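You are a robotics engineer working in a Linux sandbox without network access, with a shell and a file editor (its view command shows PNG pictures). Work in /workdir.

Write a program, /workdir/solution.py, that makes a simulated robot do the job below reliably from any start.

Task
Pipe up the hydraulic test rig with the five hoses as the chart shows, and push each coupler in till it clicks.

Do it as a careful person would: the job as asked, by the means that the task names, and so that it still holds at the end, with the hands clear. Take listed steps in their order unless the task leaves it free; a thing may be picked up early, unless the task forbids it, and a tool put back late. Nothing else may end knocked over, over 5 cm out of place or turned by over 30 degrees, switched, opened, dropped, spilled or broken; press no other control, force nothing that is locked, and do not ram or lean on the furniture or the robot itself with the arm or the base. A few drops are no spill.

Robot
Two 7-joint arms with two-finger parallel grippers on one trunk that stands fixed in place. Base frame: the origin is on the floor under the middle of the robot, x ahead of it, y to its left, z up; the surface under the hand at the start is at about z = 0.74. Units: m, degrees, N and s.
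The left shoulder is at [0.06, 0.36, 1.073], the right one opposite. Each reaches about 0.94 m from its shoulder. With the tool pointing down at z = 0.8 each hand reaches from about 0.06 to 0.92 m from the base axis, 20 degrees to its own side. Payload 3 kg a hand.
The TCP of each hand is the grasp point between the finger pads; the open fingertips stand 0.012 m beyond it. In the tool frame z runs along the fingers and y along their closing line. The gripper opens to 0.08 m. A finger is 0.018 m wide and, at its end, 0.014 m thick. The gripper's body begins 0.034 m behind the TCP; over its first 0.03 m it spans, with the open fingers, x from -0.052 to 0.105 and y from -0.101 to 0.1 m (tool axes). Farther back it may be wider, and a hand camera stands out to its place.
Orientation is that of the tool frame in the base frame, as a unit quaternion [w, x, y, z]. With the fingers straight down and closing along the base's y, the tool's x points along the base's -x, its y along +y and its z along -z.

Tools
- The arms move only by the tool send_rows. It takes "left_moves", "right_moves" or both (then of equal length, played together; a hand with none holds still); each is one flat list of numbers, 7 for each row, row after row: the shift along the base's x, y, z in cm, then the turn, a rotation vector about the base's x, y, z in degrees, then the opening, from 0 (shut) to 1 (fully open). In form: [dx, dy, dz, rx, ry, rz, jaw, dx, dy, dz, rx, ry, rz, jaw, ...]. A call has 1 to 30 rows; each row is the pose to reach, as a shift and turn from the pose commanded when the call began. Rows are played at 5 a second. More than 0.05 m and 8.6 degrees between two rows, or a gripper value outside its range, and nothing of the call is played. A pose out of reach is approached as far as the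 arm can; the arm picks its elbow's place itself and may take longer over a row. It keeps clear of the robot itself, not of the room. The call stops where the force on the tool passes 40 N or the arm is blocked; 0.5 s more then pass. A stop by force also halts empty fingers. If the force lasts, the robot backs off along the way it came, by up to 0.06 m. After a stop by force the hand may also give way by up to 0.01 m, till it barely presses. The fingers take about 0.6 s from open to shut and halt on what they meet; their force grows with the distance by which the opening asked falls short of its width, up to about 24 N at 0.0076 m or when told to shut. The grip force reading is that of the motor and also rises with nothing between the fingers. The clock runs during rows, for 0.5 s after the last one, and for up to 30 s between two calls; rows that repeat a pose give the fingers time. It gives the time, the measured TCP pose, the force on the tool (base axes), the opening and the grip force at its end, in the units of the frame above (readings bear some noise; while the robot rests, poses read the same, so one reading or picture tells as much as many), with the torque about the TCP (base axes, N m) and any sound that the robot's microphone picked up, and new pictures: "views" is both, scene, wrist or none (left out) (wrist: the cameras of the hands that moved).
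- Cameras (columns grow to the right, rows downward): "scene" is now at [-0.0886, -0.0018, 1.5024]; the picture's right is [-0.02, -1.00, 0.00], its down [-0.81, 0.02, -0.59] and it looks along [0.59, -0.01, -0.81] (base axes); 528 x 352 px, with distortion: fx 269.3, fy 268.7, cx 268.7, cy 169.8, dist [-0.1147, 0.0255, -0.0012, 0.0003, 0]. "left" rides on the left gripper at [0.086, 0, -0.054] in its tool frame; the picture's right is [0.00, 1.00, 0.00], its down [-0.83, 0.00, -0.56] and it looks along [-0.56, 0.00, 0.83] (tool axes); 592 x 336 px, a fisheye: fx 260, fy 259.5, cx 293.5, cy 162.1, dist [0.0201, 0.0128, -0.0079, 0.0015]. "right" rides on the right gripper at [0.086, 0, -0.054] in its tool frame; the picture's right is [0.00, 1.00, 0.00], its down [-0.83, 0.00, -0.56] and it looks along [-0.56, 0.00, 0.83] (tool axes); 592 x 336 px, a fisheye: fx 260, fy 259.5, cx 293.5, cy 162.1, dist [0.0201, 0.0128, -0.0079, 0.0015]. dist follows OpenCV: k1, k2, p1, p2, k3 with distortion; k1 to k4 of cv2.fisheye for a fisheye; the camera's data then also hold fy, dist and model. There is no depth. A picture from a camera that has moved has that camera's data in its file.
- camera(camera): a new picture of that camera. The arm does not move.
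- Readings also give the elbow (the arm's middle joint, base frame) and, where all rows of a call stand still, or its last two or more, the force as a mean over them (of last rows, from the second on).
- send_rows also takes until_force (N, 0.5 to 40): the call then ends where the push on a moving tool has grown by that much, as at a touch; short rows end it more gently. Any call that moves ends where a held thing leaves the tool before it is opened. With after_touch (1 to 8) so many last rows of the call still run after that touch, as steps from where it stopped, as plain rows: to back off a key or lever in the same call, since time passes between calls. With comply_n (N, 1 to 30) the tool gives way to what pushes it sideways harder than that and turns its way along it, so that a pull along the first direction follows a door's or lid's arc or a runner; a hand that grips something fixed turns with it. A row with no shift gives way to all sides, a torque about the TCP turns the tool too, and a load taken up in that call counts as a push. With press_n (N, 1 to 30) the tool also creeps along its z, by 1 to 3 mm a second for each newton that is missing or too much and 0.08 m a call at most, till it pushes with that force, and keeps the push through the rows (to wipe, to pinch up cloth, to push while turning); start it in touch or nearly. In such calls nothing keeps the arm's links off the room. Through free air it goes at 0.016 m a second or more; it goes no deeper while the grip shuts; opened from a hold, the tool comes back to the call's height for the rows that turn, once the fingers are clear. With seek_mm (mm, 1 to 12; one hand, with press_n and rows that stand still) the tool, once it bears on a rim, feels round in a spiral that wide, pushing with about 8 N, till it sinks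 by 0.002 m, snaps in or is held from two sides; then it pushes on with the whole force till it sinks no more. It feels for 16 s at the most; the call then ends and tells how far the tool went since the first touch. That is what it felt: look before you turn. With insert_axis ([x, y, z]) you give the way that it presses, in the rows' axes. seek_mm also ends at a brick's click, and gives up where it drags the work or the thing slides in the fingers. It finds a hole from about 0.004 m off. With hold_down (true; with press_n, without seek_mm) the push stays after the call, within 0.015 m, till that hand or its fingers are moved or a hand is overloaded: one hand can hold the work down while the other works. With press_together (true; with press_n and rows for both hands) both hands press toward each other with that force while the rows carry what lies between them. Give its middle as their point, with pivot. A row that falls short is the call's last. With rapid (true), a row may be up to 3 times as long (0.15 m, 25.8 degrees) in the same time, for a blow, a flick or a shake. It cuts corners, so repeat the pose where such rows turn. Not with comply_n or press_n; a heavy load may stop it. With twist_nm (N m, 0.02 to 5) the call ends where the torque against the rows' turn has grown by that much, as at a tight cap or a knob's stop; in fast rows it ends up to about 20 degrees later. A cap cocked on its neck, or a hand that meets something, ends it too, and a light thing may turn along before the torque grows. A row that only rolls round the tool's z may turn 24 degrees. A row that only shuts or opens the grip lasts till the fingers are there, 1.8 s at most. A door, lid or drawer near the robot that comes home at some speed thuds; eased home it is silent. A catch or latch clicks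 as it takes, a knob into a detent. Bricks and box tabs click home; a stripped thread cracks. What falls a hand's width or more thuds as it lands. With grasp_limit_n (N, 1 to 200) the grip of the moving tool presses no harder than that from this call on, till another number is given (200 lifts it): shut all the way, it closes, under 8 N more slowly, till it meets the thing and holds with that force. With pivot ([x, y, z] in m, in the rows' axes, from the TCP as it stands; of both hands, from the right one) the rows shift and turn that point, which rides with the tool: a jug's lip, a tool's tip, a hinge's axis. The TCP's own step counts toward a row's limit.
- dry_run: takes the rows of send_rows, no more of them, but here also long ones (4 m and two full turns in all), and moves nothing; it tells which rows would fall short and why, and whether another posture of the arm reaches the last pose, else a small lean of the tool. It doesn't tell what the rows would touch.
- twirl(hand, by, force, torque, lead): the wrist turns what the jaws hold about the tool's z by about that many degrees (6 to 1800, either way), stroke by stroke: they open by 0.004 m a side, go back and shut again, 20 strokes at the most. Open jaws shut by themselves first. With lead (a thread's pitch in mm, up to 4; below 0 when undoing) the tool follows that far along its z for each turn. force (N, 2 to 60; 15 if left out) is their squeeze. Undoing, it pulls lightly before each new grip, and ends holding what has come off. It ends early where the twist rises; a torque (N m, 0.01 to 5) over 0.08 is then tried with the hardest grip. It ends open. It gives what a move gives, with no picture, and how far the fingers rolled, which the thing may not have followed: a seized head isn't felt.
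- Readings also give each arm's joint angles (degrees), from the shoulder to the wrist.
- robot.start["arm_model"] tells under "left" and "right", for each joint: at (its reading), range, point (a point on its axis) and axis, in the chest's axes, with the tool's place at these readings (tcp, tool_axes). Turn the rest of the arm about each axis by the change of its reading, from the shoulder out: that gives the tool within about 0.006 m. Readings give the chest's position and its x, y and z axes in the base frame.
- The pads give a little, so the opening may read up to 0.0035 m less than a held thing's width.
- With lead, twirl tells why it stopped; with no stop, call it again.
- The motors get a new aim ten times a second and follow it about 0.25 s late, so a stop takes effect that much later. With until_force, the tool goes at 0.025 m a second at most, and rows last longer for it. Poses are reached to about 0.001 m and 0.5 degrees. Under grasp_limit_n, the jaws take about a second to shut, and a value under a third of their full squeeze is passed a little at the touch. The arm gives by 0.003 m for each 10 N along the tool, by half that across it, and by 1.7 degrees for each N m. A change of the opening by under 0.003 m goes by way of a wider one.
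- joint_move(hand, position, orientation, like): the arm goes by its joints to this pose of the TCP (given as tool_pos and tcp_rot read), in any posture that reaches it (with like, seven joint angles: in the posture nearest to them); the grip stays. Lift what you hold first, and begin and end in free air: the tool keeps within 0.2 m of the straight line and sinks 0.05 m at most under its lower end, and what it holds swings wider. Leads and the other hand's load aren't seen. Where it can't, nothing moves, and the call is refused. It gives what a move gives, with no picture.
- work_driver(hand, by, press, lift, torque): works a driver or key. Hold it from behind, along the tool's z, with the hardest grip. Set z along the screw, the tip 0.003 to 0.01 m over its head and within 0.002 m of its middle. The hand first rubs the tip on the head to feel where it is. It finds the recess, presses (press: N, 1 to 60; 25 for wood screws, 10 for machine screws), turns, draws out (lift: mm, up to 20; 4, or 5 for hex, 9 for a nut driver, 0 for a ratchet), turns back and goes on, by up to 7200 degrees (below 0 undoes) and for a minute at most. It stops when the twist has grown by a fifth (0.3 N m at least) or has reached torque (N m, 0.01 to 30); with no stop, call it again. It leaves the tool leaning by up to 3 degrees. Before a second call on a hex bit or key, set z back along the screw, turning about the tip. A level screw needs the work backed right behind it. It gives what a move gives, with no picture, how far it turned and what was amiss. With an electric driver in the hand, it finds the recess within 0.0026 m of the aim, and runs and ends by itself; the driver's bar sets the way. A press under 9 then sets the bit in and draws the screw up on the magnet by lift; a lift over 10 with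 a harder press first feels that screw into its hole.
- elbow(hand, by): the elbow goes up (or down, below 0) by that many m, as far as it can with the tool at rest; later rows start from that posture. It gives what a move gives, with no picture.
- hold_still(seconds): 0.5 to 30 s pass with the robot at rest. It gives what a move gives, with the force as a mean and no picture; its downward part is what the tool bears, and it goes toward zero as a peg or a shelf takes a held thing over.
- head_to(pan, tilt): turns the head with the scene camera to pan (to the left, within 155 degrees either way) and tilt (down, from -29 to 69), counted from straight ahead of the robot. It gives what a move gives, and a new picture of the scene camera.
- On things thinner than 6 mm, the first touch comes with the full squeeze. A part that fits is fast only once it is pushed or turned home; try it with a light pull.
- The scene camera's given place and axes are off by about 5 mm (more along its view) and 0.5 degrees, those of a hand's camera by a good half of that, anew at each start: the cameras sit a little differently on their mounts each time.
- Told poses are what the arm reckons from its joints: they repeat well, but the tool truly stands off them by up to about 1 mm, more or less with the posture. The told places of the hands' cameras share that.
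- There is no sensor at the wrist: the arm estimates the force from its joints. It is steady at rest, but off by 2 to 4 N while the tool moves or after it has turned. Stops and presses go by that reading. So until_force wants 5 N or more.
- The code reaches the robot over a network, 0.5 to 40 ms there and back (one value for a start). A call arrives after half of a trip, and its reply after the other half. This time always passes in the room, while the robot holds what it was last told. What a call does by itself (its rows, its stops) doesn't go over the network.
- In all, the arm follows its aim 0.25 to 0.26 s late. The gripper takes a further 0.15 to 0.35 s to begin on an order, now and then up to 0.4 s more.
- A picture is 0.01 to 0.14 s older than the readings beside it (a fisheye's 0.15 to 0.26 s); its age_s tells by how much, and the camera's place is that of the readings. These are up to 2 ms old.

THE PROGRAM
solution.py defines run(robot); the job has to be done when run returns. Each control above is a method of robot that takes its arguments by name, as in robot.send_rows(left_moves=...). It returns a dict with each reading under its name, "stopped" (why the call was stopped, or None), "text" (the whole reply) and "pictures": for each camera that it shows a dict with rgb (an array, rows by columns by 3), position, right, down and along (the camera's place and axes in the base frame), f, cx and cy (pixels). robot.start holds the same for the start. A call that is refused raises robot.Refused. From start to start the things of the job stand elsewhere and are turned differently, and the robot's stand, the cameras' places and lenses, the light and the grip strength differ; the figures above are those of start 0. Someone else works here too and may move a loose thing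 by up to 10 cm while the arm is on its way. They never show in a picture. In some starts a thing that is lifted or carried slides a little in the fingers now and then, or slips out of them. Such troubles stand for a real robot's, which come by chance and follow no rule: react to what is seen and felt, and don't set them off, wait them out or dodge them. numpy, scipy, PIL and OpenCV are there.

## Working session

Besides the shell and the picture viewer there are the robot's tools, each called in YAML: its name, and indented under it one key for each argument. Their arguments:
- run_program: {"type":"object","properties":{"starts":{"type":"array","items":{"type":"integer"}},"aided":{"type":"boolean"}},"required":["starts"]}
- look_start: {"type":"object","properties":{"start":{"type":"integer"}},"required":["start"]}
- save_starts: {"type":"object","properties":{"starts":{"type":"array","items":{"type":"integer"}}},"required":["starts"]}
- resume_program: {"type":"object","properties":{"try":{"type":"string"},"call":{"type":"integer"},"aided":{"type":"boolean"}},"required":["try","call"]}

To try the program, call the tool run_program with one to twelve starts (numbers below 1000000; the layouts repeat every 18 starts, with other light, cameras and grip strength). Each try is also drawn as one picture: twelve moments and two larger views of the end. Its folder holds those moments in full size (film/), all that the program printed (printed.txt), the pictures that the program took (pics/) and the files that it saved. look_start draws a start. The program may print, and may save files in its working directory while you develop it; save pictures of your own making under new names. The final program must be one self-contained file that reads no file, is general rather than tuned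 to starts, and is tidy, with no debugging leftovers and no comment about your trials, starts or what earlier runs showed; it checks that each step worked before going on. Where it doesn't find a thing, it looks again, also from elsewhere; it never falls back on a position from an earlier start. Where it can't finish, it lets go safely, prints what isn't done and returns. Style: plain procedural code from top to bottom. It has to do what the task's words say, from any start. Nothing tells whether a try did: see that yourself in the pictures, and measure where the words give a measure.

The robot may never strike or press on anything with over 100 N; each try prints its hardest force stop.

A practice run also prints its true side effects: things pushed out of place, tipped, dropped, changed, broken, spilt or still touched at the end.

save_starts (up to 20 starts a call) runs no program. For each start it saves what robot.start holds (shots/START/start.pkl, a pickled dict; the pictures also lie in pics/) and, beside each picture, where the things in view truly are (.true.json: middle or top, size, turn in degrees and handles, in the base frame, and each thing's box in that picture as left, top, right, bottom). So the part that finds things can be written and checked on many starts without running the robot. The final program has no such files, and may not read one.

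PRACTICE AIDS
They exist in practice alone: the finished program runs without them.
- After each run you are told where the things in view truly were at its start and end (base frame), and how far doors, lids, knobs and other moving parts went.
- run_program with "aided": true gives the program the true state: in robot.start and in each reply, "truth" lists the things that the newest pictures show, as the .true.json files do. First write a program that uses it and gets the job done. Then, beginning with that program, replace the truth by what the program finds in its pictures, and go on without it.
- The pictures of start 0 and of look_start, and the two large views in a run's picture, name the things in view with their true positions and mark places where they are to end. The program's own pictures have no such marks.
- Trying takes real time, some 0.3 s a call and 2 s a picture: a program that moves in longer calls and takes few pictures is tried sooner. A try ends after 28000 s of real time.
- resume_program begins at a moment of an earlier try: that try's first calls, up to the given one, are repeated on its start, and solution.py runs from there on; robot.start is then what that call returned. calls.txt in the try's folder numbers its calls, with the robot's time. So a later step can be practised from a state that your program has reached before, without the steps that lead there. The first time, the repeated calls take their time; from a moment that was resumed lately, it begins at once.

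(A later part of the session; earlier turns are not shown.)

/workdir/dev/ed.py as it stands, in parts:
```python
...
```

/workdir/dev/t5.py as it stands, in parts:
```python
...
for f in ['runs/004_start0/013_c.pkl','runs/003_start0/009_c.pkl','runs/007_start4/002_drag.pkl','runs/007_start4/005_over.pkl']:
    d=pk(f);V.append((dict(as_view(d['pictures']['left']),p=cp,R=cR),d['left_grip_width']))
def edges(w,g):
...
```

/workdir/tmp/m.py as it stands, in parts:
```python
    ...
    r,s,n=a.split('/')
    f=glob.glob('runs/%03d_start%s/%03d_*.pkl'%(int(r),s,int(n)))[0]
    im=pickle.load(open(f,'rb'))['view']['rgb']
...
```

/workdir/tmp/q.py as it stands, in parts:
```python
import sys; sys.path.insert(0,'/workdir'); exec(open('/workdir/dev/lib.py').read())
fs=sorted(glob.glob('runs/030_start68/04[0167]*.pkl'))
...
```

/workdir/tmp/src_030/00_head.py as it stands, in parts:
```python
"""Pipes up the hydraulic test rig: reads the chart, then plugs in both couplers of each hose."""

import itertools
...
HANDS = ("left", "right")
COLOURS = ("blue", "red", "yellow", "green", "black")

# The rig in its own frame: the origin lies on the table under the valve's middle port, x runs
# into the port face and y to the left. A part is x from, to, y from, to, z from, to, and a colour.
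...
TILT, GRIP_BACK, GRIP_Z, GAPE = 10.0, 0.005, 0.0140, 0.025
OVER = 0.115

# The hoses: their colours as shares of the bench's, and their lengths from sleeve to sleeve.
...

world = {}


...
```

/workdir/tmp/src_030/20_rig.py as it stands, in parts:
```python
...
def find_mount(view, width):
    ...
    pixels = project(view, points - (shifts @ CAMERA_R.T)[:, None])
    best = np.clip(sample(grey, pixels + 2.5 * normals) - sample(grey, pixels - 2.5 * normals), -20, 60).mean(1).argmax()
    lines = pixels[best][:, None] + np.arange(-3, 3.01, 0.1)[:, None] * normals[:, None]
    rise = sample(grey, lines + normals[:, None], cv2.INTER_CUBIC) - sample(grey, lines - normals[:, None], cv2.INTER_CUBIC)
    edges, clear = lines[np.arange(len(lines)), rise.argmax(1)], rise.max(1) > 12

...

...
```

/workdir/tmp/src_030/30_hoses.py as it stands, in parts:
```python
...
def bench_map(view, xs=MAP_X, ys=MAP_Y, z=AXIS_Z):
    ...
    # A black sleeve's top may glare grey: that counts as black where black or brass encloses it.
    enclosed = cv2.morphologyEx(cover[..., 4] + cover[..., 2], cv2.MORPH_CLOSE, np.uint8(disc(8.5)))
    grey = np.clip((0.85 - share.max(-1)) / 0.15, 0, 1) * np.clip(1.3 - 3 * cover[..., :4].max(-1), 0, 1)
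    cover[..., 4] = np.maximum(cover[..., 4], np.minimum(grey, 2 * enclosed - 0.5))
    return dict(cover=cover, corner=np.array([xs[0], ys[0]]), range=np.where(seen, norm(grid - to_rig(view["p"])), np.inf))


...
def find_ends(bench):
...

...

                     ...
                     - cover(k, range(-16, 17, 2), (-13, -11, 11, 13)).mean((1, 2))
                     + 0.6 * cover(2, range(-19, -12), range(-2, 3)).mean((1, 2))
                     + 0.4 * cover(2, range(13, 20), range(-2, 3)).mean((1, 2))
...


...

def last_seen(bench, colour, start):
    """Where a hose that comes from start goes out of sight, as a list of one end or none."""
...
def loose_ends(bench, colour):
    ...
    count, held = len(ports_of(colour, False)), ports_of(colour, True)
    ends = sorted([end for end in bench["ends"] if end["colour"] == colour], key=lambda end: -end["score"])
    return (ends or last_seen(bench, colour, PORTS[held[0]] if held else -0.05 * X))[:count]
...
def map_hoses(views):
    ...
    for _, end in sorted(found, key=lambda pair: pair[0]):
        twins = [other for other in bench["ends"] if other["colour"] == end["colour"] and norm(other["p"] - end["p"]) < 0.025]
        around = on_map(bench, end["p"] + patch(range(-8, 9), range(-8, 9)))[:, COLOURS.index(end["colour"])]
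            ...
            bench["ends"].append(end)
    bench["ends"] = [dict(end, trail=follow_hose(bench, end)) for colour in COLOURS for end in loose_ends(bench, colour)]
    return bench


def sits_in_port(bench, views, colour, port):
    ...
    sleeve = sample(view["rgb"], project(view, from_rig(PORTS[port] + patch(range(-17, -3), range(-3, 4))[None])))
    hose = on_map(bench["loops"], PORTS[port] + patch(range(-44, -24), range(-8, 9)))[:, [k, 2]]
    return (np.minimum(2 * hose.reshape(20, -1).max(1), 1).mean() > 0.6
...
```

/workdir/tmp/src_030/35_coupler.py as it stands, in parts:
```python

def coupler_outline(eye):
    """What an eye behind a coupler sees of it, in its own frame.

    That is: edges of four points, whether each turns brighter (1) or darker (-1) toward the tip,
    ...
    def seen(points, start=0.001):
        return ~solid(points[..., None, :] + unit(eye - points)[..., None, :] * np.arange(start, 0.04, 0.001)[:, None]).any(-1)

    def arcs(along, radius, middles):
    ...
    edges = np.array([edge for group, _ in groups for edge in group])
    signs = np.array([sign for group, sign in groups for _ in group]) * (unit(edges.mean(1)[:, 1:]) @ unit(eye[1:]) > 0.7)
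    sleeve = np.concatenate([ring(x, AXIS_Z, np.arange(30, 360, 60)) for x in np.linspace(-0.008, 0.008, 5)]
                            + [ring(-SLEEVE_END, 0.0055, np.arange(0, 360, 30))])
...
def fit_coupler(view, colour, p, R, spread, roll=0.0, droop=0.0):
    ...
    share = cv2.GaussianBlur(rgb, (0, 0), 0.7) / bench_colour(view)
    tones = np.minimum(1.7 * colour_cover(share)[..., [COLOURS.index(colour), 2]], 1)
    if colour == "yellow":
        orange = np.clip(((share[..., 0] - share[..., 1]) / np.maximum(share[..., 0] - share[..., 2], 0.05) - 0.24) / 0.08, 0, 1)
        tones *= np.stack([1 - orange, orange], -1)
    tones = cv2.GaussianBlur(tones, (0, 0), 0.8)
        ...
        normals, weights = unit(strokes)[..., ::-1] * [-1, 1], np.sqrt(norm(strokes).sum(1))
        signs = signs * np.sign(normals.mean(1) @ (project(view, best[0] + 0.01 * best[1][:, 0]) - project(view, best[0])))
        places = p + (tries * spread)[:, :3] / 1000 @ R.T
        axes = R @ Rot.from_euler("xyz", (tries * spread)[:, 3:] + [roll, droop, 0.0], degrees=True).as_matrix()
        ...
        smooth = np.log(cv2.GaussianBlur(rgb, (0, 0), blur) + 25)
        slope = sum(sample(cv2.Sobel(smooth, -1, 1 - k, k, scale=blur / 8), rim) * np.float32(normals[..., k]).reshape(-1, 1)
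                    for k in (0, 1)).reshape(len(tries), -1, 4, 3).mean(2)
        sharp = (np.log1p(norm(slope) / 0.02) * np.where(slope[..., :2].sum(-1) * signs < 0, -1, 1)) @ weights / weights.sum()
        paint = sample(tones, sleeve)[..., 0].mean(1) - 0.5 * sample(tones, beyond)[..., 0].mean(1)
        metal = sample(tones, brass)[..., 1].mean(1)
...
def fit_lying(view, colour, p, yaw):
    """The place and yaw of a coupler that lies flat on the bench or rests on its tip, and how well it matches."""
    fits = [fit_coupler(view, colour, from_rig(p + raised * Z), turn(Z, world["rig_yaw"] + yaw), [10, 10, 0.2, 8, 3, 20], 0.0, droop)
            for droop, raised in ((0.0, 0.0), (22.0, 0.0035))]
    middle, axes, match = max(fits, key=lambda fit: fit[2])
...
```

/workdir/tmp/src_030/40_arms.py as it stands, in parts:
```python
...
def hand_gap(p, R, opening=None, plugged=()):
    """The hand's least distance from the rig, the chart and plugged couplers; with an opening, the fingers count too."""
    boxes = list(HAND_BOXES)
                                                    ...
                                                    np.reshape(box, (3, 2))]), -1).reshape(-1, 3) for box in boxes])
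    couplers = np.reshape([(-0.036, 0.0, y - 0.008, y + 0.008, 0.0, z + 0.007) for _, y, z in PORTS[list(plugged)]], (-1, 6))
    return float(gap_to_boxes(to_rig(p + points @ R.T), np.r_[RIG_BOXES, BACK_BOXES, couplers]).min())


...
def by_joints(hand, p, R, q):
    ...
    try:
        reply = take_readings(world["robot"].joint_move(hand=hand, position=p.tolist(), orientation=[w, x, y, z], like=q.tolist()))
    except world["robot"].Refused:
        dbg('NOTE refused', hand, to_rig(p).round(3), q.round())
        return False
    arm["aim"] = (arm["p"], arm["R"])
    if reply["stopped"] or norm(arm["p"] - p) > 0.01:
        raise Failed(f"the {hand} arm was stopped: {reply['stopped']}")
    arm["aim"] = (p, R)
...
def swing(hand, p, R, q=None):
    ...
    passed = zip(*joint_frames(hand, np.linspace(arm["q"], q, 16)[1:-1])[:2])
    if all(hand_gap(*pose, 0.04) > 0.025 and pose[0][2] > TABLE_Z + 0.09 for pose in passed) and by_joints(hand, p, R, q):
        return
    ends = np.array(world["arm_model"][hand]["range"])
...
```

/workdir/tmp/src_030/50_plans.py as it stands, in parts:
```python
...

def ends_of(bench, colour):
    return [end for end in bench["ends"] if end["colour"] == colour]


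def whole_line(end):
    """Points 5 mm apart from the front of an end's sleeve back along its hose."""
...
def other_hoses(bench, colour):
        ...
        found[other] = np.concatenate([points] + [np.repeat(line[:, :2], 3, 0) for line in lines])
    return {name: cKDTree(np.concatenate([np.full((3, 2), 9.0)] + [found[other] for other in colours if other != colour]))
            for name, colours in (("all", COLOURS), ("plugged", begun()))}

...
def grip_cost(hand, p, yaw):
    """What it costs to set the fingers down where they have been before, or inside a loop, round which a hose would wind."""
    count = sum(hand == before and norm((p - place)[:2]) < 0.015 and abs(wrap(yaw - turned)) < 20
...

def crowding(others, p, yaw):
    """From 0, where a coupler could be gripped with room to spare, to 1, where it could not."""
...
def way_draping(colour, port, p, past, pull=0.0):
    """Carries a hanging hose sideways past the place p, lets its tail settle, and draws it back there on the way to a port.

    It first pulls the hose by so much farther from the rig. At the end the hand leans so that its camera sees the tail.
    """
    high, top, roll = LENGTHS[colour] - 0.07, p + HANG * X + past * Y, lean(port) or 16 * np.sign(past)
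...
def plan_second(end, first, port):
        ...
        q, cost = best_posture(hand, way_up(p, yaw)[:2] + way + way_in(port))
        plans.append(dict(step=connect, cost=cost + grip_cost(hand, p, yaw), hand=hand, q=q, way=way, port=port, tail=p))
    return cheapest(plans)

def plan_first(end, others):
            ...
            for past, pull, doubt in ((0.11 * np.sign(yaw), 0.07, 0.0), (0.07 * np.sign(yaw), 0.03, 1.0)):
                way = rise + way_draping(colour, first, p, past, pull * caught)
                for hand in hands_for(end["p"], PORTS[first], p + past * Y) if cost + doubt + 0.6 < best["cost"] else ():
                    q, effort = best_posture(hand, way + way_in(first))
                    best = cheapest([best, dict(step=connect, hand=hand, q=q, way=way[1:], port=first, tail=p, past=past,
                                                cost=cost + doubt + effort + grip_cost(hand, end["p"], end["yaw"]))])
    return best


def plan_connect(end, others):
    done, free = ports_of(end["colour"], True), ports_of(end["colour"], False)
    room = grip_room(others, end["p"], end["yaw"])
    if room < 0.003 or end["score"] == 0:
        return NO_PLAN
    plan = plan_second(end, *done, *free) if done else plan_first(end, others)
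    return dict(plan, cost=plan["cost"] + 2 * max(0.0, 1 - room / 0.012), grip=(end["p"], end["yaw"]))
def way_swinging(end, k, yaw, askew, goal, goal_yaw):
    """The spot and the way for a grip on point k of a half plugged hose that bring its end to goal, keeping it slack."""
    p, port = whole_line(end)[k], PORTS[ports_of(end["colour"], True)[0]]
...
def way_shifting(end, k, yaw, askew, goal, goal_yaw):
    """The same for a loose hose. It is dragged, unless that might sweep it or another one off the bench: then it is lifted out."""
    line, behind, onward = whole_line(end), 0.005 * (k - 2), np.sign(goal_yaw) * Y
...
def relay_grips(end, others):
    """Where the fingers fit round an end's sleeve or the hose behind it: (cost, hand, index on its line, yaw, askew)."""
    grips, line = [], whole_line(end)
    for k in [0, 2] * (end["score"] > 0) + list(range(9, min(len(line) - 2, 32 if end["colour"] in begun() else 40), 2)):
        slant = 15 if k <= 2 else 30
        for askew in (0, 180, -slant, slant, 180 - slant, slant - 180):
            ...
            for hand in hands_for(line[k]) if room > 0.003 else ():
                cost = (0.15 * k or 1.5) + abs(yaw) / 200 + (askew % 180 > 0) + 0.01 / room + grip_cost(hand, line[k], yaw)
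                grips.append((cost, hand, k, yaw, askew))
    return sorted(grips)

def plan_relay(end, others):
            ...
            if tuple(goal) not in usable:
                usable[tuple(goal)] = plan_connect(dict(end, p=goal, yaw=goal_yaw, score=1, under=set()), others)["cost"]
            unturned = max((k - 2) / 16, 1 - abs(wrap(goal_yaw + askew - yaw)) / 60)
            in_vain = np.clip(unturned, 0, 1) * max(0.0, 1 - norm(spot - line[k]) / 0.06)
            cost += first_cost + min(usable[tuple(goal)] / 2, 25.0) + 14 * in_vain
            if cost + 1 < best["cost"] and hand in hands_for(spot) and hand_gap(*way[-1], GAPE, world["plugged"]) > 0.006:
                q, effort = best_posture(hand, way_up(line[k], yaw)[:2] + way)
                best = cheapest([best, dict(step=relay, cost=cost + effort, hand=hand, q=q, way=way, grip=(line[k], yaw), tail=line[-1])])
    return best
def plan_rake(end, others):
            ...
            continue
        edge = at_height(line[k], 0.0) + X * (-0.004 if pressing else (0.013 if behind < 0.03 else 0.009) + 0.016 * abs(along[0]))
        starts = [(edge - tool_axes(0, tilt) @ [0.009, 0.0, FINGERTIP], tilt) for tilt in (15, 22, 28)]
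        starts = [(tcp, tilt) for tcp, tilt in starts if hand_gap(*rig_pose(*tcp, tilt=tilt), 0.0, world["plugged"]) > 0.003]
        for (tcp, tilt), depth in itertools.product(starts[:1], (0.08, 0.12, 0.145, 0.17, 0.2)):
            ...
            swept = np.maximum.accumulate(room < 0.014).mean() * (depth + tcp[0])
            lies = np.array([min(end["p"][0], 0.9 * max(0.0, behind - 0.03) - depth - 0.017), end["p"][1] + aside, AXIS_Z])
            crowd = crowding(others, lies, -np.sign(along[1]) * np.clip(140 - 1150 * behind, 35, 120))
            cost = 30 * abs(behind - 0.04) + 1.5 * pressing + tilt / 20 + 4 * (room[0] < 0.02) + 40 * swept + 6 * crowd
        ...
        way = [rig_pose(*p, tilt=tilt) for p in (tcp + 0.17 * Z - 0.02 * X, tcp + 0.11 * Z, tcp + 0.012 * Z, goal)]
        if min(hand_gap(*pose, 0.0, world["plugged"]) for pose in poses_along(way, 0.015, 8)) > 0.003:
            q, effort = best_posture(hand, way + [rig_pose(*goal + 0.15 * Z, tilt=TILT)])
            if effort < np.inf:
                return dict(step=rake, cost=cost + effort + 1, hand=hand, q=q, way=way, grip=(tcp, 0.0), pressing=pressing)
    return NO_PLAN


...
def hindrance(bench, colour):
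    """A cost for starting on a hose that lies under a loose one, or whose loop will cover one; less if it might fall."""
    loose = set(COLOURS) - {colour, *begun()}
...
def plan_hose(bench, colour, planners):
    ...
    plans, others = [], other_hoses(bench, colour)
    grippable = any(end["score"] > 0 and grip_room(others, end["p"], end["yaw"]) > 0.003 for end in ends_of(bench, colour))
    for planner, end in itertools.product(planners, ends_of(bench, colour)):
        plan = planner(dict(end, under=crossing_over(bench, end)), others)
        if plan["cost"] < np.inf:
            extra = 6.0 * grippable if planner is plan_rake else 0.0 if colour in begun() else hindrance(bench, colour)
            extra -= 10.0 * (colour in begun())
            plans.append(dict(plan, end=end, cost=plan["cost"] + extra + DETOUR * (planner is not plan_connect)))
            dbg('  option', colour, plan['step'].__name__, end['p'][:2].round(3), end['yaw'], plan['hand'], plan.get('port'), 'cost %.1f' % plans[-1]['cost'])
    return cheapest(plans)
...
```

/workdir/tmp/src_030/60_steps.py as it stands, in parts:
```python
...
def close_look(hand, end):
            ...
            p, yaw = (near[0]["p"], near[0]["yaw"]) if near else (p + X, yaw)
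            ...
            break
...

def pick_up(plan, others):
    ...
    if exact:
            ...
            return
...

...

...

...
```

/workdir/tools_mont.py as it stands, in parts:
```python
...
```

```bash
cd /workdir && cat > tmp/e.py <<'E'
exec(open('/workdir/dev/ed.py').read())
sub('00','''COLOURS = ("blue", "red", "yellow", "green", "black")
''','''COLOURS = ("blue", "red", "yellow", "green", "black")
BRASS, BLACK = COLOURS.index("yellow"), COLOURS.index("black")
''')
sub('00','''"""Pipes up the hydraulic test rig: reads the chart, then plugs in both couplers of each hose."""
''','''"""Pipes up the hydraulic test rig.

The program finds the rig and reads the chart. Then, till all ten ports are plugged, it maps the hoses with
both hands' cameras and does the cheapest of three steps: it connects a coupler, lays a hose where its
coupler can be gripped, or rakes it away from the rig.
"""
''')
sub('00','''OVER = 0.115
''','''# How far over a grip the hand may turn freely.
OVER = 0.115
''')
sub('00','''world = {}
''','''# What is known so far: the robot, each arm's state, the rig's place, the chart and the plugged ports.
world = {}
''')
sub('20','''    best = np.clip(sample(grey, pixels + 2.5 * normals) - sample(grey, pixels - 2.5 * normals), -20, 60).mean(1).argmax()
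''','''    contrast = sample(grey, pixels + 2.5 * normals) - sample(grey, pixels - 2.5 * normals)
    best = np.clip(contrast, -20, 60).mean(1).argmax()
''')
sub('20','''    rise = sample(grey, lines + normals[:, None], cv2.INTER_CUBIC) - sample(grey, lines - normals[:, None], cv2.INTER_CUBIC)
''','''    rise = sum(s * sample(grey, lines + s * normals[:, None], cv2.INTER_CUBIC) for s in (1, -1))
''')
sub('30','''cv2.morphologyEx(cover[..., 4] + cover[..., 2],''','''cv2.morphologyEx(cover[..., BLACK] + cover[..., BRASS],''')
sub('30','''cover[..., :4].max(-1)''','''cover[..., :BLACK].max(-1)''')
sub('30','''    cover[..., 4] = np.maximum(cover[..., 4], np.minimum(grey, 2 * enclosed - 0.5))
    return dict(cover=cover, corner=np.array([xs[0], ys[0]]), range=np.where(seen, norm(grid - to_rig(view["p"])), np.inf))
''','''    cover[..., BLACK] = np.maximum(cover[..., BLACK], np.minimum(grey, 2 * enclosed - 0.5))
    distance = np.where(seen, norm(grid - to_rig(view["p"])), np.inf)
    return dict(cover=cover, corner=np.array([xs[0], ys[0]]), range=distance)
''')
sub('30','cover(2, range','cover(BRASS, range',2)
sub('30','[:, [k, 2]]','[:, [k, BRASS]]')
sub('30','''def last_seen(''','''def ends_of(bench, colour):
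    return [end for end in bench["ends"] if end["colour"] == colour]


def last_seen(''')
sub('50','''def ends_of(bench, colour):
    return [end for end in bench["ends"] if end["colour"] == colour]


''','')
sub('30','''sorted([end for end in bench["ends"] if end["colour"] == colour], key''','''sorted(ends_of(bench, colour), key''')
sub('30','''[other for other in bench["ends"] if other["colour"] == end["colour"] and norm(''','''[other for other in ends_of(bench, end["colour"]) if norm(''')
sub('30','''    bench["ends"] = [dict(end, trail=follow_hose(bench, end)) for colour in COLOURS for end in loose_ends(bench, colour)]
    return bench
''','''    ends = [end for colour in COLOURS for end in loose_ends(bench, colour)]
    return dict(bench, ends=[dict(end, trail=follow_hose(bench, end)) for end in ends])
''')
sub('35','''

def coupler_outline(eye):''','''

# ---------------------------------------------------------------- measuring a coupler from close by

def coupler_outline(eye):''')
sub('35','''        return ~solid(points[..., None, :] + unit(eye - points)[..., None, :] * np.arange(start, 0.04, 0.001)[:, None]).any(-1)
''','''        toward_eye = unit(eye - points)[..., None, :] * np.arange(start, 0.04, 0.001)[:, None]
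        return ~solid(points[..., None, :] + toward_eye).any(-1)
''')
sub('35','''    signs = np.array([sign for group, sign in groups for _ in group]) * (unit(edges.mean(1)[:, 1:]) @ unit(eye[1:]) > 0.7)
''','''    on_crown = unit(edges.mean(1)[:, 1:]) @ unit(eye[1:]) > 0.7
    signs = np.array([sign for group, sign in groups for _ in group]) * on_crown
''')
sub('35','[COLOURS.index(colour), 2]','[COLOURS.index(colour), BRASS]')
sub('35','''        orange = np.clip(((share[..., 0] - share[..., 1]) / np.maximum(share[..., 0] - share[..., 2], 0.05) - 0.24) / 0.08, 0, 1)
''','''        hue = (share[..., 0] - share[..., 1]) / np.maximum(share[..., 0] - share[..., 2], 0.05)
        orange = np.clip((hue - 0.24) / 0.08, 0, 1)
''')
sub('35','''        signs = signs * np.sign(normals.mean(1) @ (project(view, best[0] + 0.01 * best[1][:, 0]) - project(view, best[0])))
''','''        tipward = project(view, best[0] + 0.01 * best[1][:, 0]) - project(view, best[0])
        signs = signs * np.sign(normals.mean(1) @ tipward)
''')
sub('35','''        slope = sum(sample(cv2.Sobel(smooth, -1, 1 - k, k, scale=blur / 8), rim) * np.float32(normals[..., k]).reshape(-1, 1)
                    for k in (0, 1)).reshape(len(tries), -1, 4, 3).mean(2)
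        sharp = (np.log1p(norm(slope) / 0.02) * np.where(slope[..., :2].sum(-1) * signs < 0, -1, 1)) @ weights / weights.sum()
''','''        across = np.float32(normals).reshape(-1, 2, 1)
        slope = sum(sample(cv2.Sobel(smooth, -1, 1 - k, k, scale=blur / 8), rim) * across[:, k] for k in (0, 1))
        slope = slope.reshape(len(tries), -1, 4, 3).mean(2)
        agrees = np.where(slope[..., :2].sum(-1) * signs < 0, -1, 1)
        sharp = (np.log1p(norm(slope) / 0.02) * agrees) @ weights / weights.sum()
''')
sub('35','''    fits = [fit_coupler(view, colour, from_rig(p + raised * Z), turn(Z, world["rig_yaw"] + yaw), [10, 10, 0.2, 8, 3, 20], 0.0, droop)
''','''    R = turn(Z, world["rig_yaw"] + yaw)
    fits = [fit_coupler(view, colour, from_rig(p + raised * Z), R, [10, 10, 0.2, 8, 3, 20], 0.0, droop)
''')
sub('40','''"""The hand's least distance from the rig, the chart and plugged couplers; with an opening, the fingers count too."""''','''"""The hand's least distance from the rig, the chart and plugged couplers; given an opening, with its fingers."""''')
sub('40','''    couplers = np.reshape([(-0.036, 0.0, y - 0.008, y + 0.008, 0.0, z + 0.007) for _, y, z in PORTS[list(plugged)]], (-1, 6))
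    return float(gap_to_boxes(to_rig(p + points @ R.T), np.r_[RIG_BOXES, BACK_BOXES, couplers]).min())
''','''    couplers = [(-0.036, 0.0, y - 0.008, y + 0.008, 0.0, z + 0.007) for _, y, z in PORTS[list(plugged)]]
    return float(gap_to_boxes(to_rig(p + points @ R.T), np.array([*RIG_BOXES, *BACK_BOXES, *couplers])).min())


def finger_gap(pose, opening=GAPE):
    """The same for the hand with its fingers, among the couplers that are plugged by now."""
    return hand_gap(*pose, opening, world["plugged"])
''')
sub('40','''        reply = take_readings(world["robot"].joint_move(hand=hand, position=p.tolist(), orientation=[w, x, y, z], like=q.tolist()))
''','''        reply = world["robot"].joint_move(hand=hand, position=p.tolist(), orientation=[w, x, y, z], like=q.tolist())
''')
sub('40','''        return False
    arm["aim"] = (arm["p"], arm["R"])
''','''        return False
    take_readings(reply)
    arm["aim"] = (arm["p"], arm["R"])
''')
sub('40','''    if all(hand_gap(*pose, 0.04) > 0.025 and pose[0][2] > TABLE_Z + 0.09 for pose in passed) and by_joints(hand, p, R, q):
''','''    clear = all(hand_gap(*pose, 0.04) > 0.025 and pose[0][2] > TABLE_Z + 0.09 for pose in passed)
    if clear and by_joints(hand, p, R, q):
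''')
sub('50','''    return {name: cKDTree(np.concatenate([np.full((3, 2), 9.0)] + [found[other] for other in colours if other != colour]))
''','''    far_off = np.full((3, 2), 9.0)
    return {name: cKDTree(np.concatenate([far_off] + [found[other] for other in colours if other != colour]))
''')
sub('50','''"""What it costs to set the fingers down where they have been before, or inside a loop, round which a hose would wind."""''','''"""The cost of setting the fingers down where they have been before, or in a loop that a hose would wind round."""''')
sub('50','''    """Carries a hanging hose sideways past the place p, lets its tail settle, and draws it back there on the way to a port.

    It first pulls the hose by so much farther from the rig. At the end the hand leans so that its camera sees the tail.
''','''    """The way to a port that carries a hanging hose past the place p, lets its tail settle and draws that back to p.

    It first pulls the hose by so much farther from the rig. At the end the hand leans so that its camera sees the tail.
''')
sub('50','''        plans.append(dict(step=connect, cost=cost + grip_cost(hand, p, yaw), hand=hand, q=q, way=way, port=port, tail=p))
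''','''        cost += grip_cost(hand, p, yaw)
        plans.append(dict(step=connect, cost=cost, hand=hand, q=q, way=way, port=port, tail=p))
''')
sub('50','''                way = rise + way_draping(colour, first, p, past, pull * caught)
                for hand in hands_for(end["p"], PORTS[first], p + past * Y) if cost + doubt + 0.6 < best["cost"] else ():
                    q, effort = best_posture(hand, way + way_in(first))
                    best = cheapest([best, dict(step=connect, hand=hand, q=q, way=way[1:], port=first, tail=p, past=past,
                                                cost=cost + doubt + effort + grip_cost(hand, end["p"], end["yaw"]))])
''','''                if cost + doubt + 0.6 >= best["cost"]:
                    break
                way = rise + way_draping(colour, first, p, past, pull * caught)
                for hand in hands_for(end["p"], PORTS[first], p + past * Y):
                    q, effort = best_posture(hand, way + way_in(first))
                    effort += grip_cost(hand, end["p"], end["yaw"])
                    best = cheapest([best, dict(step=connect, cost=cost + doubt + effort, hand=hand, q=q, way=way[1:],
                                                port=first, tail=p, past=past)])
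''')
sub('50','''def plan_connect(end, others):
''','''def plan_connect(end, others):
    """Plugs in an end from where it lies, if the fingers fit round its sleeve."""
''')
sub('50','''"""The spot and the way for a grip on point k of a half plugged hose that bring its end to goal, keeping it slack."""''','''"""The spot and the slack way for a grip on point k of a half plugged hose that bring its end to goal."""''')
sub('50','''"""The same for a loose hose. It is dragged, unless that might sweep it or another one off the bench: then it is lifted out."""''','''"""The same for a loose hose. It is lifted out where dragging might sweep it or another one off the bench."""''')
sub('50','''    """Where the fingers fit round an end's sleeve or the hose behind it: (cost, hand, index on its line, yaw, askew)."""
    grips, line = [], whole_line(end)
    for k in [0, 2] * (end["score"] > 0) + list(range(9, min(len(line) - 2, 32 if end["colour"] in begun() else 40), 2)):
''','''    """Where the fingers fit round an end's sleeve or hose: (cost, hand, index on its line, yaw, askew)."""
    grips, line = [], whole_line(end)
    on_sleeve = (0, 2) if end["score"] > 0 else ()
    on_hose = range(9, min(len(line) - 2, 32 if end["colour"] in begun() else 40), 2)
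    for k in (*on_sleeve, *on_hose):
''')
sub('50','''                cost = (0.15 * k or 1.5) + abs(yaw) / 200 + (askew % 180 > 0) + 0.01 / room + grip_cost(hand, line[k], yaw)
                grips.append((cost, hand, k, yaw, askew))
''','''                cost = (0.15 * k or 1.5) + abs(yaw) / 200 + (askew % 180 > 0) + 0.01 / room
                grips.append((cost + grip_cost(hand, line[k], yaw), hand, k, yaw, askew))
''')
sub('50','''                usable[tuple(goal)] = plan_connect(dict(end, p=goal, yaw=goal_yaw, score=1, under=set()), others)["cost"]
''','''                laid = dict(end, p=goal, yaw=goal_yaw, score=1, under=set())
                usable[tuple(goal)] = plan_connect(laid, others)["cost"]
''')
sub('50','''hand_gap(*way[-1], GAPE, world["plugged"])''','''finger_gap(way[-1])''')
sub('50','''hand_gap(*holding(p, yaw), GAPE, world["plugged"])''','''finger_gap(holding(p, yaw))''')
sub('60','''hand_gap(*holding(p, yaw), GAPE, world["plugged"])''','''finger_gap(holding(p, yaw))''')
sub('50','''hand=hand, q=q, way=way, grip=(line[k], yaw), tail=line[-1])])''','''hand=hand, q=q, way=way,
                                            grip=(line[k], yaw), tail=line[-1])])''')
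sub('50','''        edge = at_height(line[k], 0.0) + X * (-0.004 if pressing else (0.013 if behind < 0.03 else 0.009) + 0.016 * abs(along[0]))
''','''        clearance = (0.013 if behind < 0.03 else 0.009) + 0.016 * abs(along[0])
        edge = at_height(line[k], 0.0) + X * (-0.004 if pressing else clearance)
''')
sub('50','''hand_gap(*rig_pose(*tcp, tilt=tilt), 0.0, world["plugged"])''','''finger_gap(rig_pose(*tcp, tilt=tilt), 0.0)''')
sub('50','''hand_gap(*pose, 0.0, world["plugged"])''','''finger_gap(pose, 0.0)''')
sub('50','''            lies = np.array([min(end["p"][0], 0.9 * max(0.0, behind - 0.03) - depth - 0.017), end["p"][1] + aside, AXIS_Z])
''','''            lag = 0.9 * max(0.0, behind - 0.03)
            lies = np.array([min(end["p"][0], lag - depth - 0.017), end["p"][1] + aside, AXIS_Z])
''')
sub('50','''                return dict(step=rake, cost=cost + effort + 1, hand=hand, q=q, way=way, grip=(tcp, 0.0), pressing=pressing)
''','''                return dict(step=rake, cost=cost + effort + 1, hand=hand, q=q, way=way, grip=(tcp, 0.0),
                            pressing=pressing)
''')
sub('50','''"""A cost for starting on a hose that lies under a loose one, or whose loop will cover one; less if it might fall."""''','''"""A cost for starting on a hose under a loose one, or whose loop will cover one; less if it might fall."""''')
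sub('50','''    grippable = any(end["score"] > 0 and grip_room(others, end["p"], end["yaw"]) > 0.003 for end in ends_of(bench, colour))
    for planner, end in itertools.product(planners, ends_of(bench, colour)):
''','''    grippable = any(can_grip(end, others) for end in ends_of(bench, colour))
    for planner, end in itertools.product(planners, ends_of(bench, colour)):
''')
sub('50','''def crowding(''','''def can_grip(end, others):
    return end["score"] > 0 and grip_room(others, end["p"], end["yaw"]) > 0.003


def crowding(''')
sub('50','''    done, free = ports_of(end["colour"], True), ports_of(end["colour"], False)
    room = grip_room(others, end["p"], end["yaw"])
    if room < 0.003 or end["score"] == 0:
        return NO_PLAN
''','''    if not can_grip(end, others):
        return NO_PLAN
    done, free = ports_of(end["colour"], True), ports_of(end["colour"], False)
    room = grip_room(others, end["p"], end["yaw"])
''')
sub('50','''            extra -= 10.0 * (colour in begun())
            plans.append(dict(plan, end=end, cost=plan["cost"] + extra + DETOUR * (planner is not plan_connect)))
''','''            extra += DETOUR * (planner is not plan_connect) - 10.0 * (colour in begun())
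            plans.append(dict(plan, end=end, others=others, cost=plan["cost"] + extra))
''')
sub('60','''"""Looks at the held coupler and its port; gives the tool's pose with the coupler level and its tip at the port's mouth."""''','''"""Looks at the held coupler and its port; gives the tool's pose that sets its tip level at the port's mouth."""''')
sub('60','''    move(hand, shifted(hand, rise * Z) + shifted(hand, at_height(way[3][0] - way[2][0], rise)), speed=0.025, until_force=15)
''','''    stroke = shifted(hand, rise * Z) + shifted(hand, at_height(way[3][0] - way[2][0], rise))
    move(hand, stroke, speed=0.025, until_force=15)
''')
sub('60','''    places = [place for place in resting_places(others, plan["end"]["colour"], plan["tail"]) if hand in hands_for(place[1])]
    for _, p, yaw in places[:12] + [(0.0, *plan["grip"])]:
''','''    places = resting_places(plan["others"], plan["end"]["colour"], plan["tail"])
    for p, yaw in [(p, yaw) for _, p, yaw in places if hand in hands_for(p)][:12] + [plan["grip"]]:
''')
sub('60','''for port in ports_of(colour, True) if not sits_in_port(bench, views, colour, port)}''','''for port in ports_of(colour, True)
                  if not sits_in_port(bench, views, colour, port)}''')
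sub('60','''            p, yaw, score = max((p, yaw, score), find_rig(as_view(robot.head_to(pan=pan, tilt=tilt)["pictures"]["scene"])),
                                key=lambda found: found[2])
''','''            view = as_view(robot.head_to(pan=pan, tilt=tilt)["pictures"]["scene"])
            p, yaw, score = max((p, yaw, score), find_rig(view), key=lambda found: found[2])
''')
sub('60','''chest=np.array(robot.start["chest position"]), left={}, right={},
                 rig_p=''','''chest=np.array(robot.start["chest position"]),
                 left={}, right={}, rig_p=''')
sub('60','grip_room(others, p, yaw)','grip_room(plan["others"], p, yaw)')
sub('60','''        if not tail or tail["p"][0] < place[0] + 0.015 or grip_room(others, tail["p"] + 0.006 * X, tail["yaw"]) > 0.003:
            return
''','''        if not tail or tail["p"][0] < place[0] + 0.015 or can_grip(dict(tail, p=tail["p"] + 0.006 * X), plan["others"]):
            return
''')
sub('60','carry_out(plan, other_hoses(bench, plan["end"]["colour"]))','carry_out(plan)')
sub('60','''            bench = survey(vantage)
            plan = plan_next(bench)
''','''            plan = plan_next(survey(vantage))
''')
import re
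f='/workdir/src/60_steps.py'; s=open(f).read(); s=s.replace('(plan, others)','(plan)'); open(f,'w').write(s)
for name,doc in dict(connect='Takes a coupler from the bench to its port and plugs it in.',relay='Takes up a hose and lays it where its coupler can be gripped.',rake='Sets the shut fingers on the bench and draws a hose away from the rig.',carry_out='Does one step with the other hand parked; its grip is remembered unless it plugged a port.').items():
    sub('60','def %s(plan):\n'%name,'def %s(plan):\n    """%s"""\n'%(name,doc))
sub('60','def look_at_chart():\n','def look_at_chart():\n    """Reads the chart with a hand\'s camera, from up to four places."""\n')
sub('60','def set_up(robot):\n','def set_up(robot):\n    """Finds how the hands\' cameras sit, where the rig stands and what the chart shows."""\n')
E
python3 tmp/e.py && grep -n "others" src/60_steps.py && python3 dev/make_final.py tmp/final.py; awk 'length>120{print FNR": "$0}' tmp/final.py; grep -n "others\|hand_gap" dev/*.py | cut -c1-140
```

```text
37:    arm["opening"] = GAPE + np.clip(grip_room(plan["others"], p, yaw) - 0.007, 0, 0.008)
124:        if not tail or tail["p"][0] < place[0] + 0.015 or can_grip(dict(tail, p=tail["p"] + 0.006 * X), plan["others"]):
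178:    places = resting_places(plan["others"], plan["end"]["colour"], plan["tail"])
lines 1524 over 120: 0 max 120 single quotes []
dev/p3.py:10:    b=setup(r); others=other_hoses(b,'green')
dev/p3.py:12:        print(r,end['p'].round(3),end['yaw'],'room',grip_room(others,end['p'],end['yaw']),[(h,best_posture(h,way_up(end['p'],en
dev/p3.py:13:        places=resting_places(others,'green',end['trail'][-1,1])
dev/p3.py:17:                print('   ',hand,round(cost,1),goal.round(3),gy,best_posture(hand,way)[1],plan_connect(dict(end,p=goal,yaw=gy,s
dev/p4.py:2:b=setup('008_start1'); others=other_hoses(b,'red')
dev/p4.py:8:        print(k,pressing,tilt,tcp.round(3),round(hand_gap(*rig_pose(*tcp, tilt=tilt), 0.0),4))
```

```bash
cd /workdir && cat > dev/reg.py <<'E'
import sys; sys.path.insert(0,'/workdir')
src=sys.argv[1]
exec(open('/workdir/dev/lib.py').read().replace('/workdir/src/','/workdir/%s/'%src))
for a in '30/68/7 30/68/15 30/68/28 30/68/41 30/68/53 30/66/27 30/66/51 30/74/33 30/80/39 30/80/7'.split():
    r,s,n=a.split('/'); b=state('%03d_start%s'%(int(r),s),int(n)); p=plan_next(b)
    print(a,p['step'].__name__,p['hand'],p['end']['colour'],p['grip'][0].round(4),round(p['grip'][1]),p.get('port'),to_rig(p['way'][-1][0]).round(4),round(p['cost'],3))
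for f in files(30,'*held*')[::25]:
    v=shot(f); p,R,m=fit_held(v,f.split('_')[-1][:-4],0.006); print(p.round(5),R[:,0].round(4),round(m,3))
for k in (0,5):
    st=pk('shots/%d/start.pkl'%k); print(find_mount(as_view(st['pictures']['left']),st['left_grip_width']).round(6))
E
(python3 dev/reg.py tmp/src_030 > tmp/r1.txt 2>&1 &  python3 dev/reg.py src > tmp/r2.txt 2>&1; wait); diff tmp/r1.txt tmp/r2.txt && echo same; wc -l tmp/r2.txt; tail -3 tmp/r2.txt
```

```text
same
17 tmp/r2.txt
[ 0.54794 -0.21953  0.78891] [ 0.9999 -0.0093  0.0104] 1.407
[-0.000897  0.001568 -0.00331  -0.001599  0.001395  0.000407]
[-0.000541  0.000363 -0.001091  0.000912 -0.002163  0.00043 ]
```

```bash
cd /workdir && python3 dev/make_final.py && python3 -m py_compile solution.py && cp solution.py tmp/final_v1.py
```

```text
lines 1524 over 120: 0 max 120 single quotes []
```

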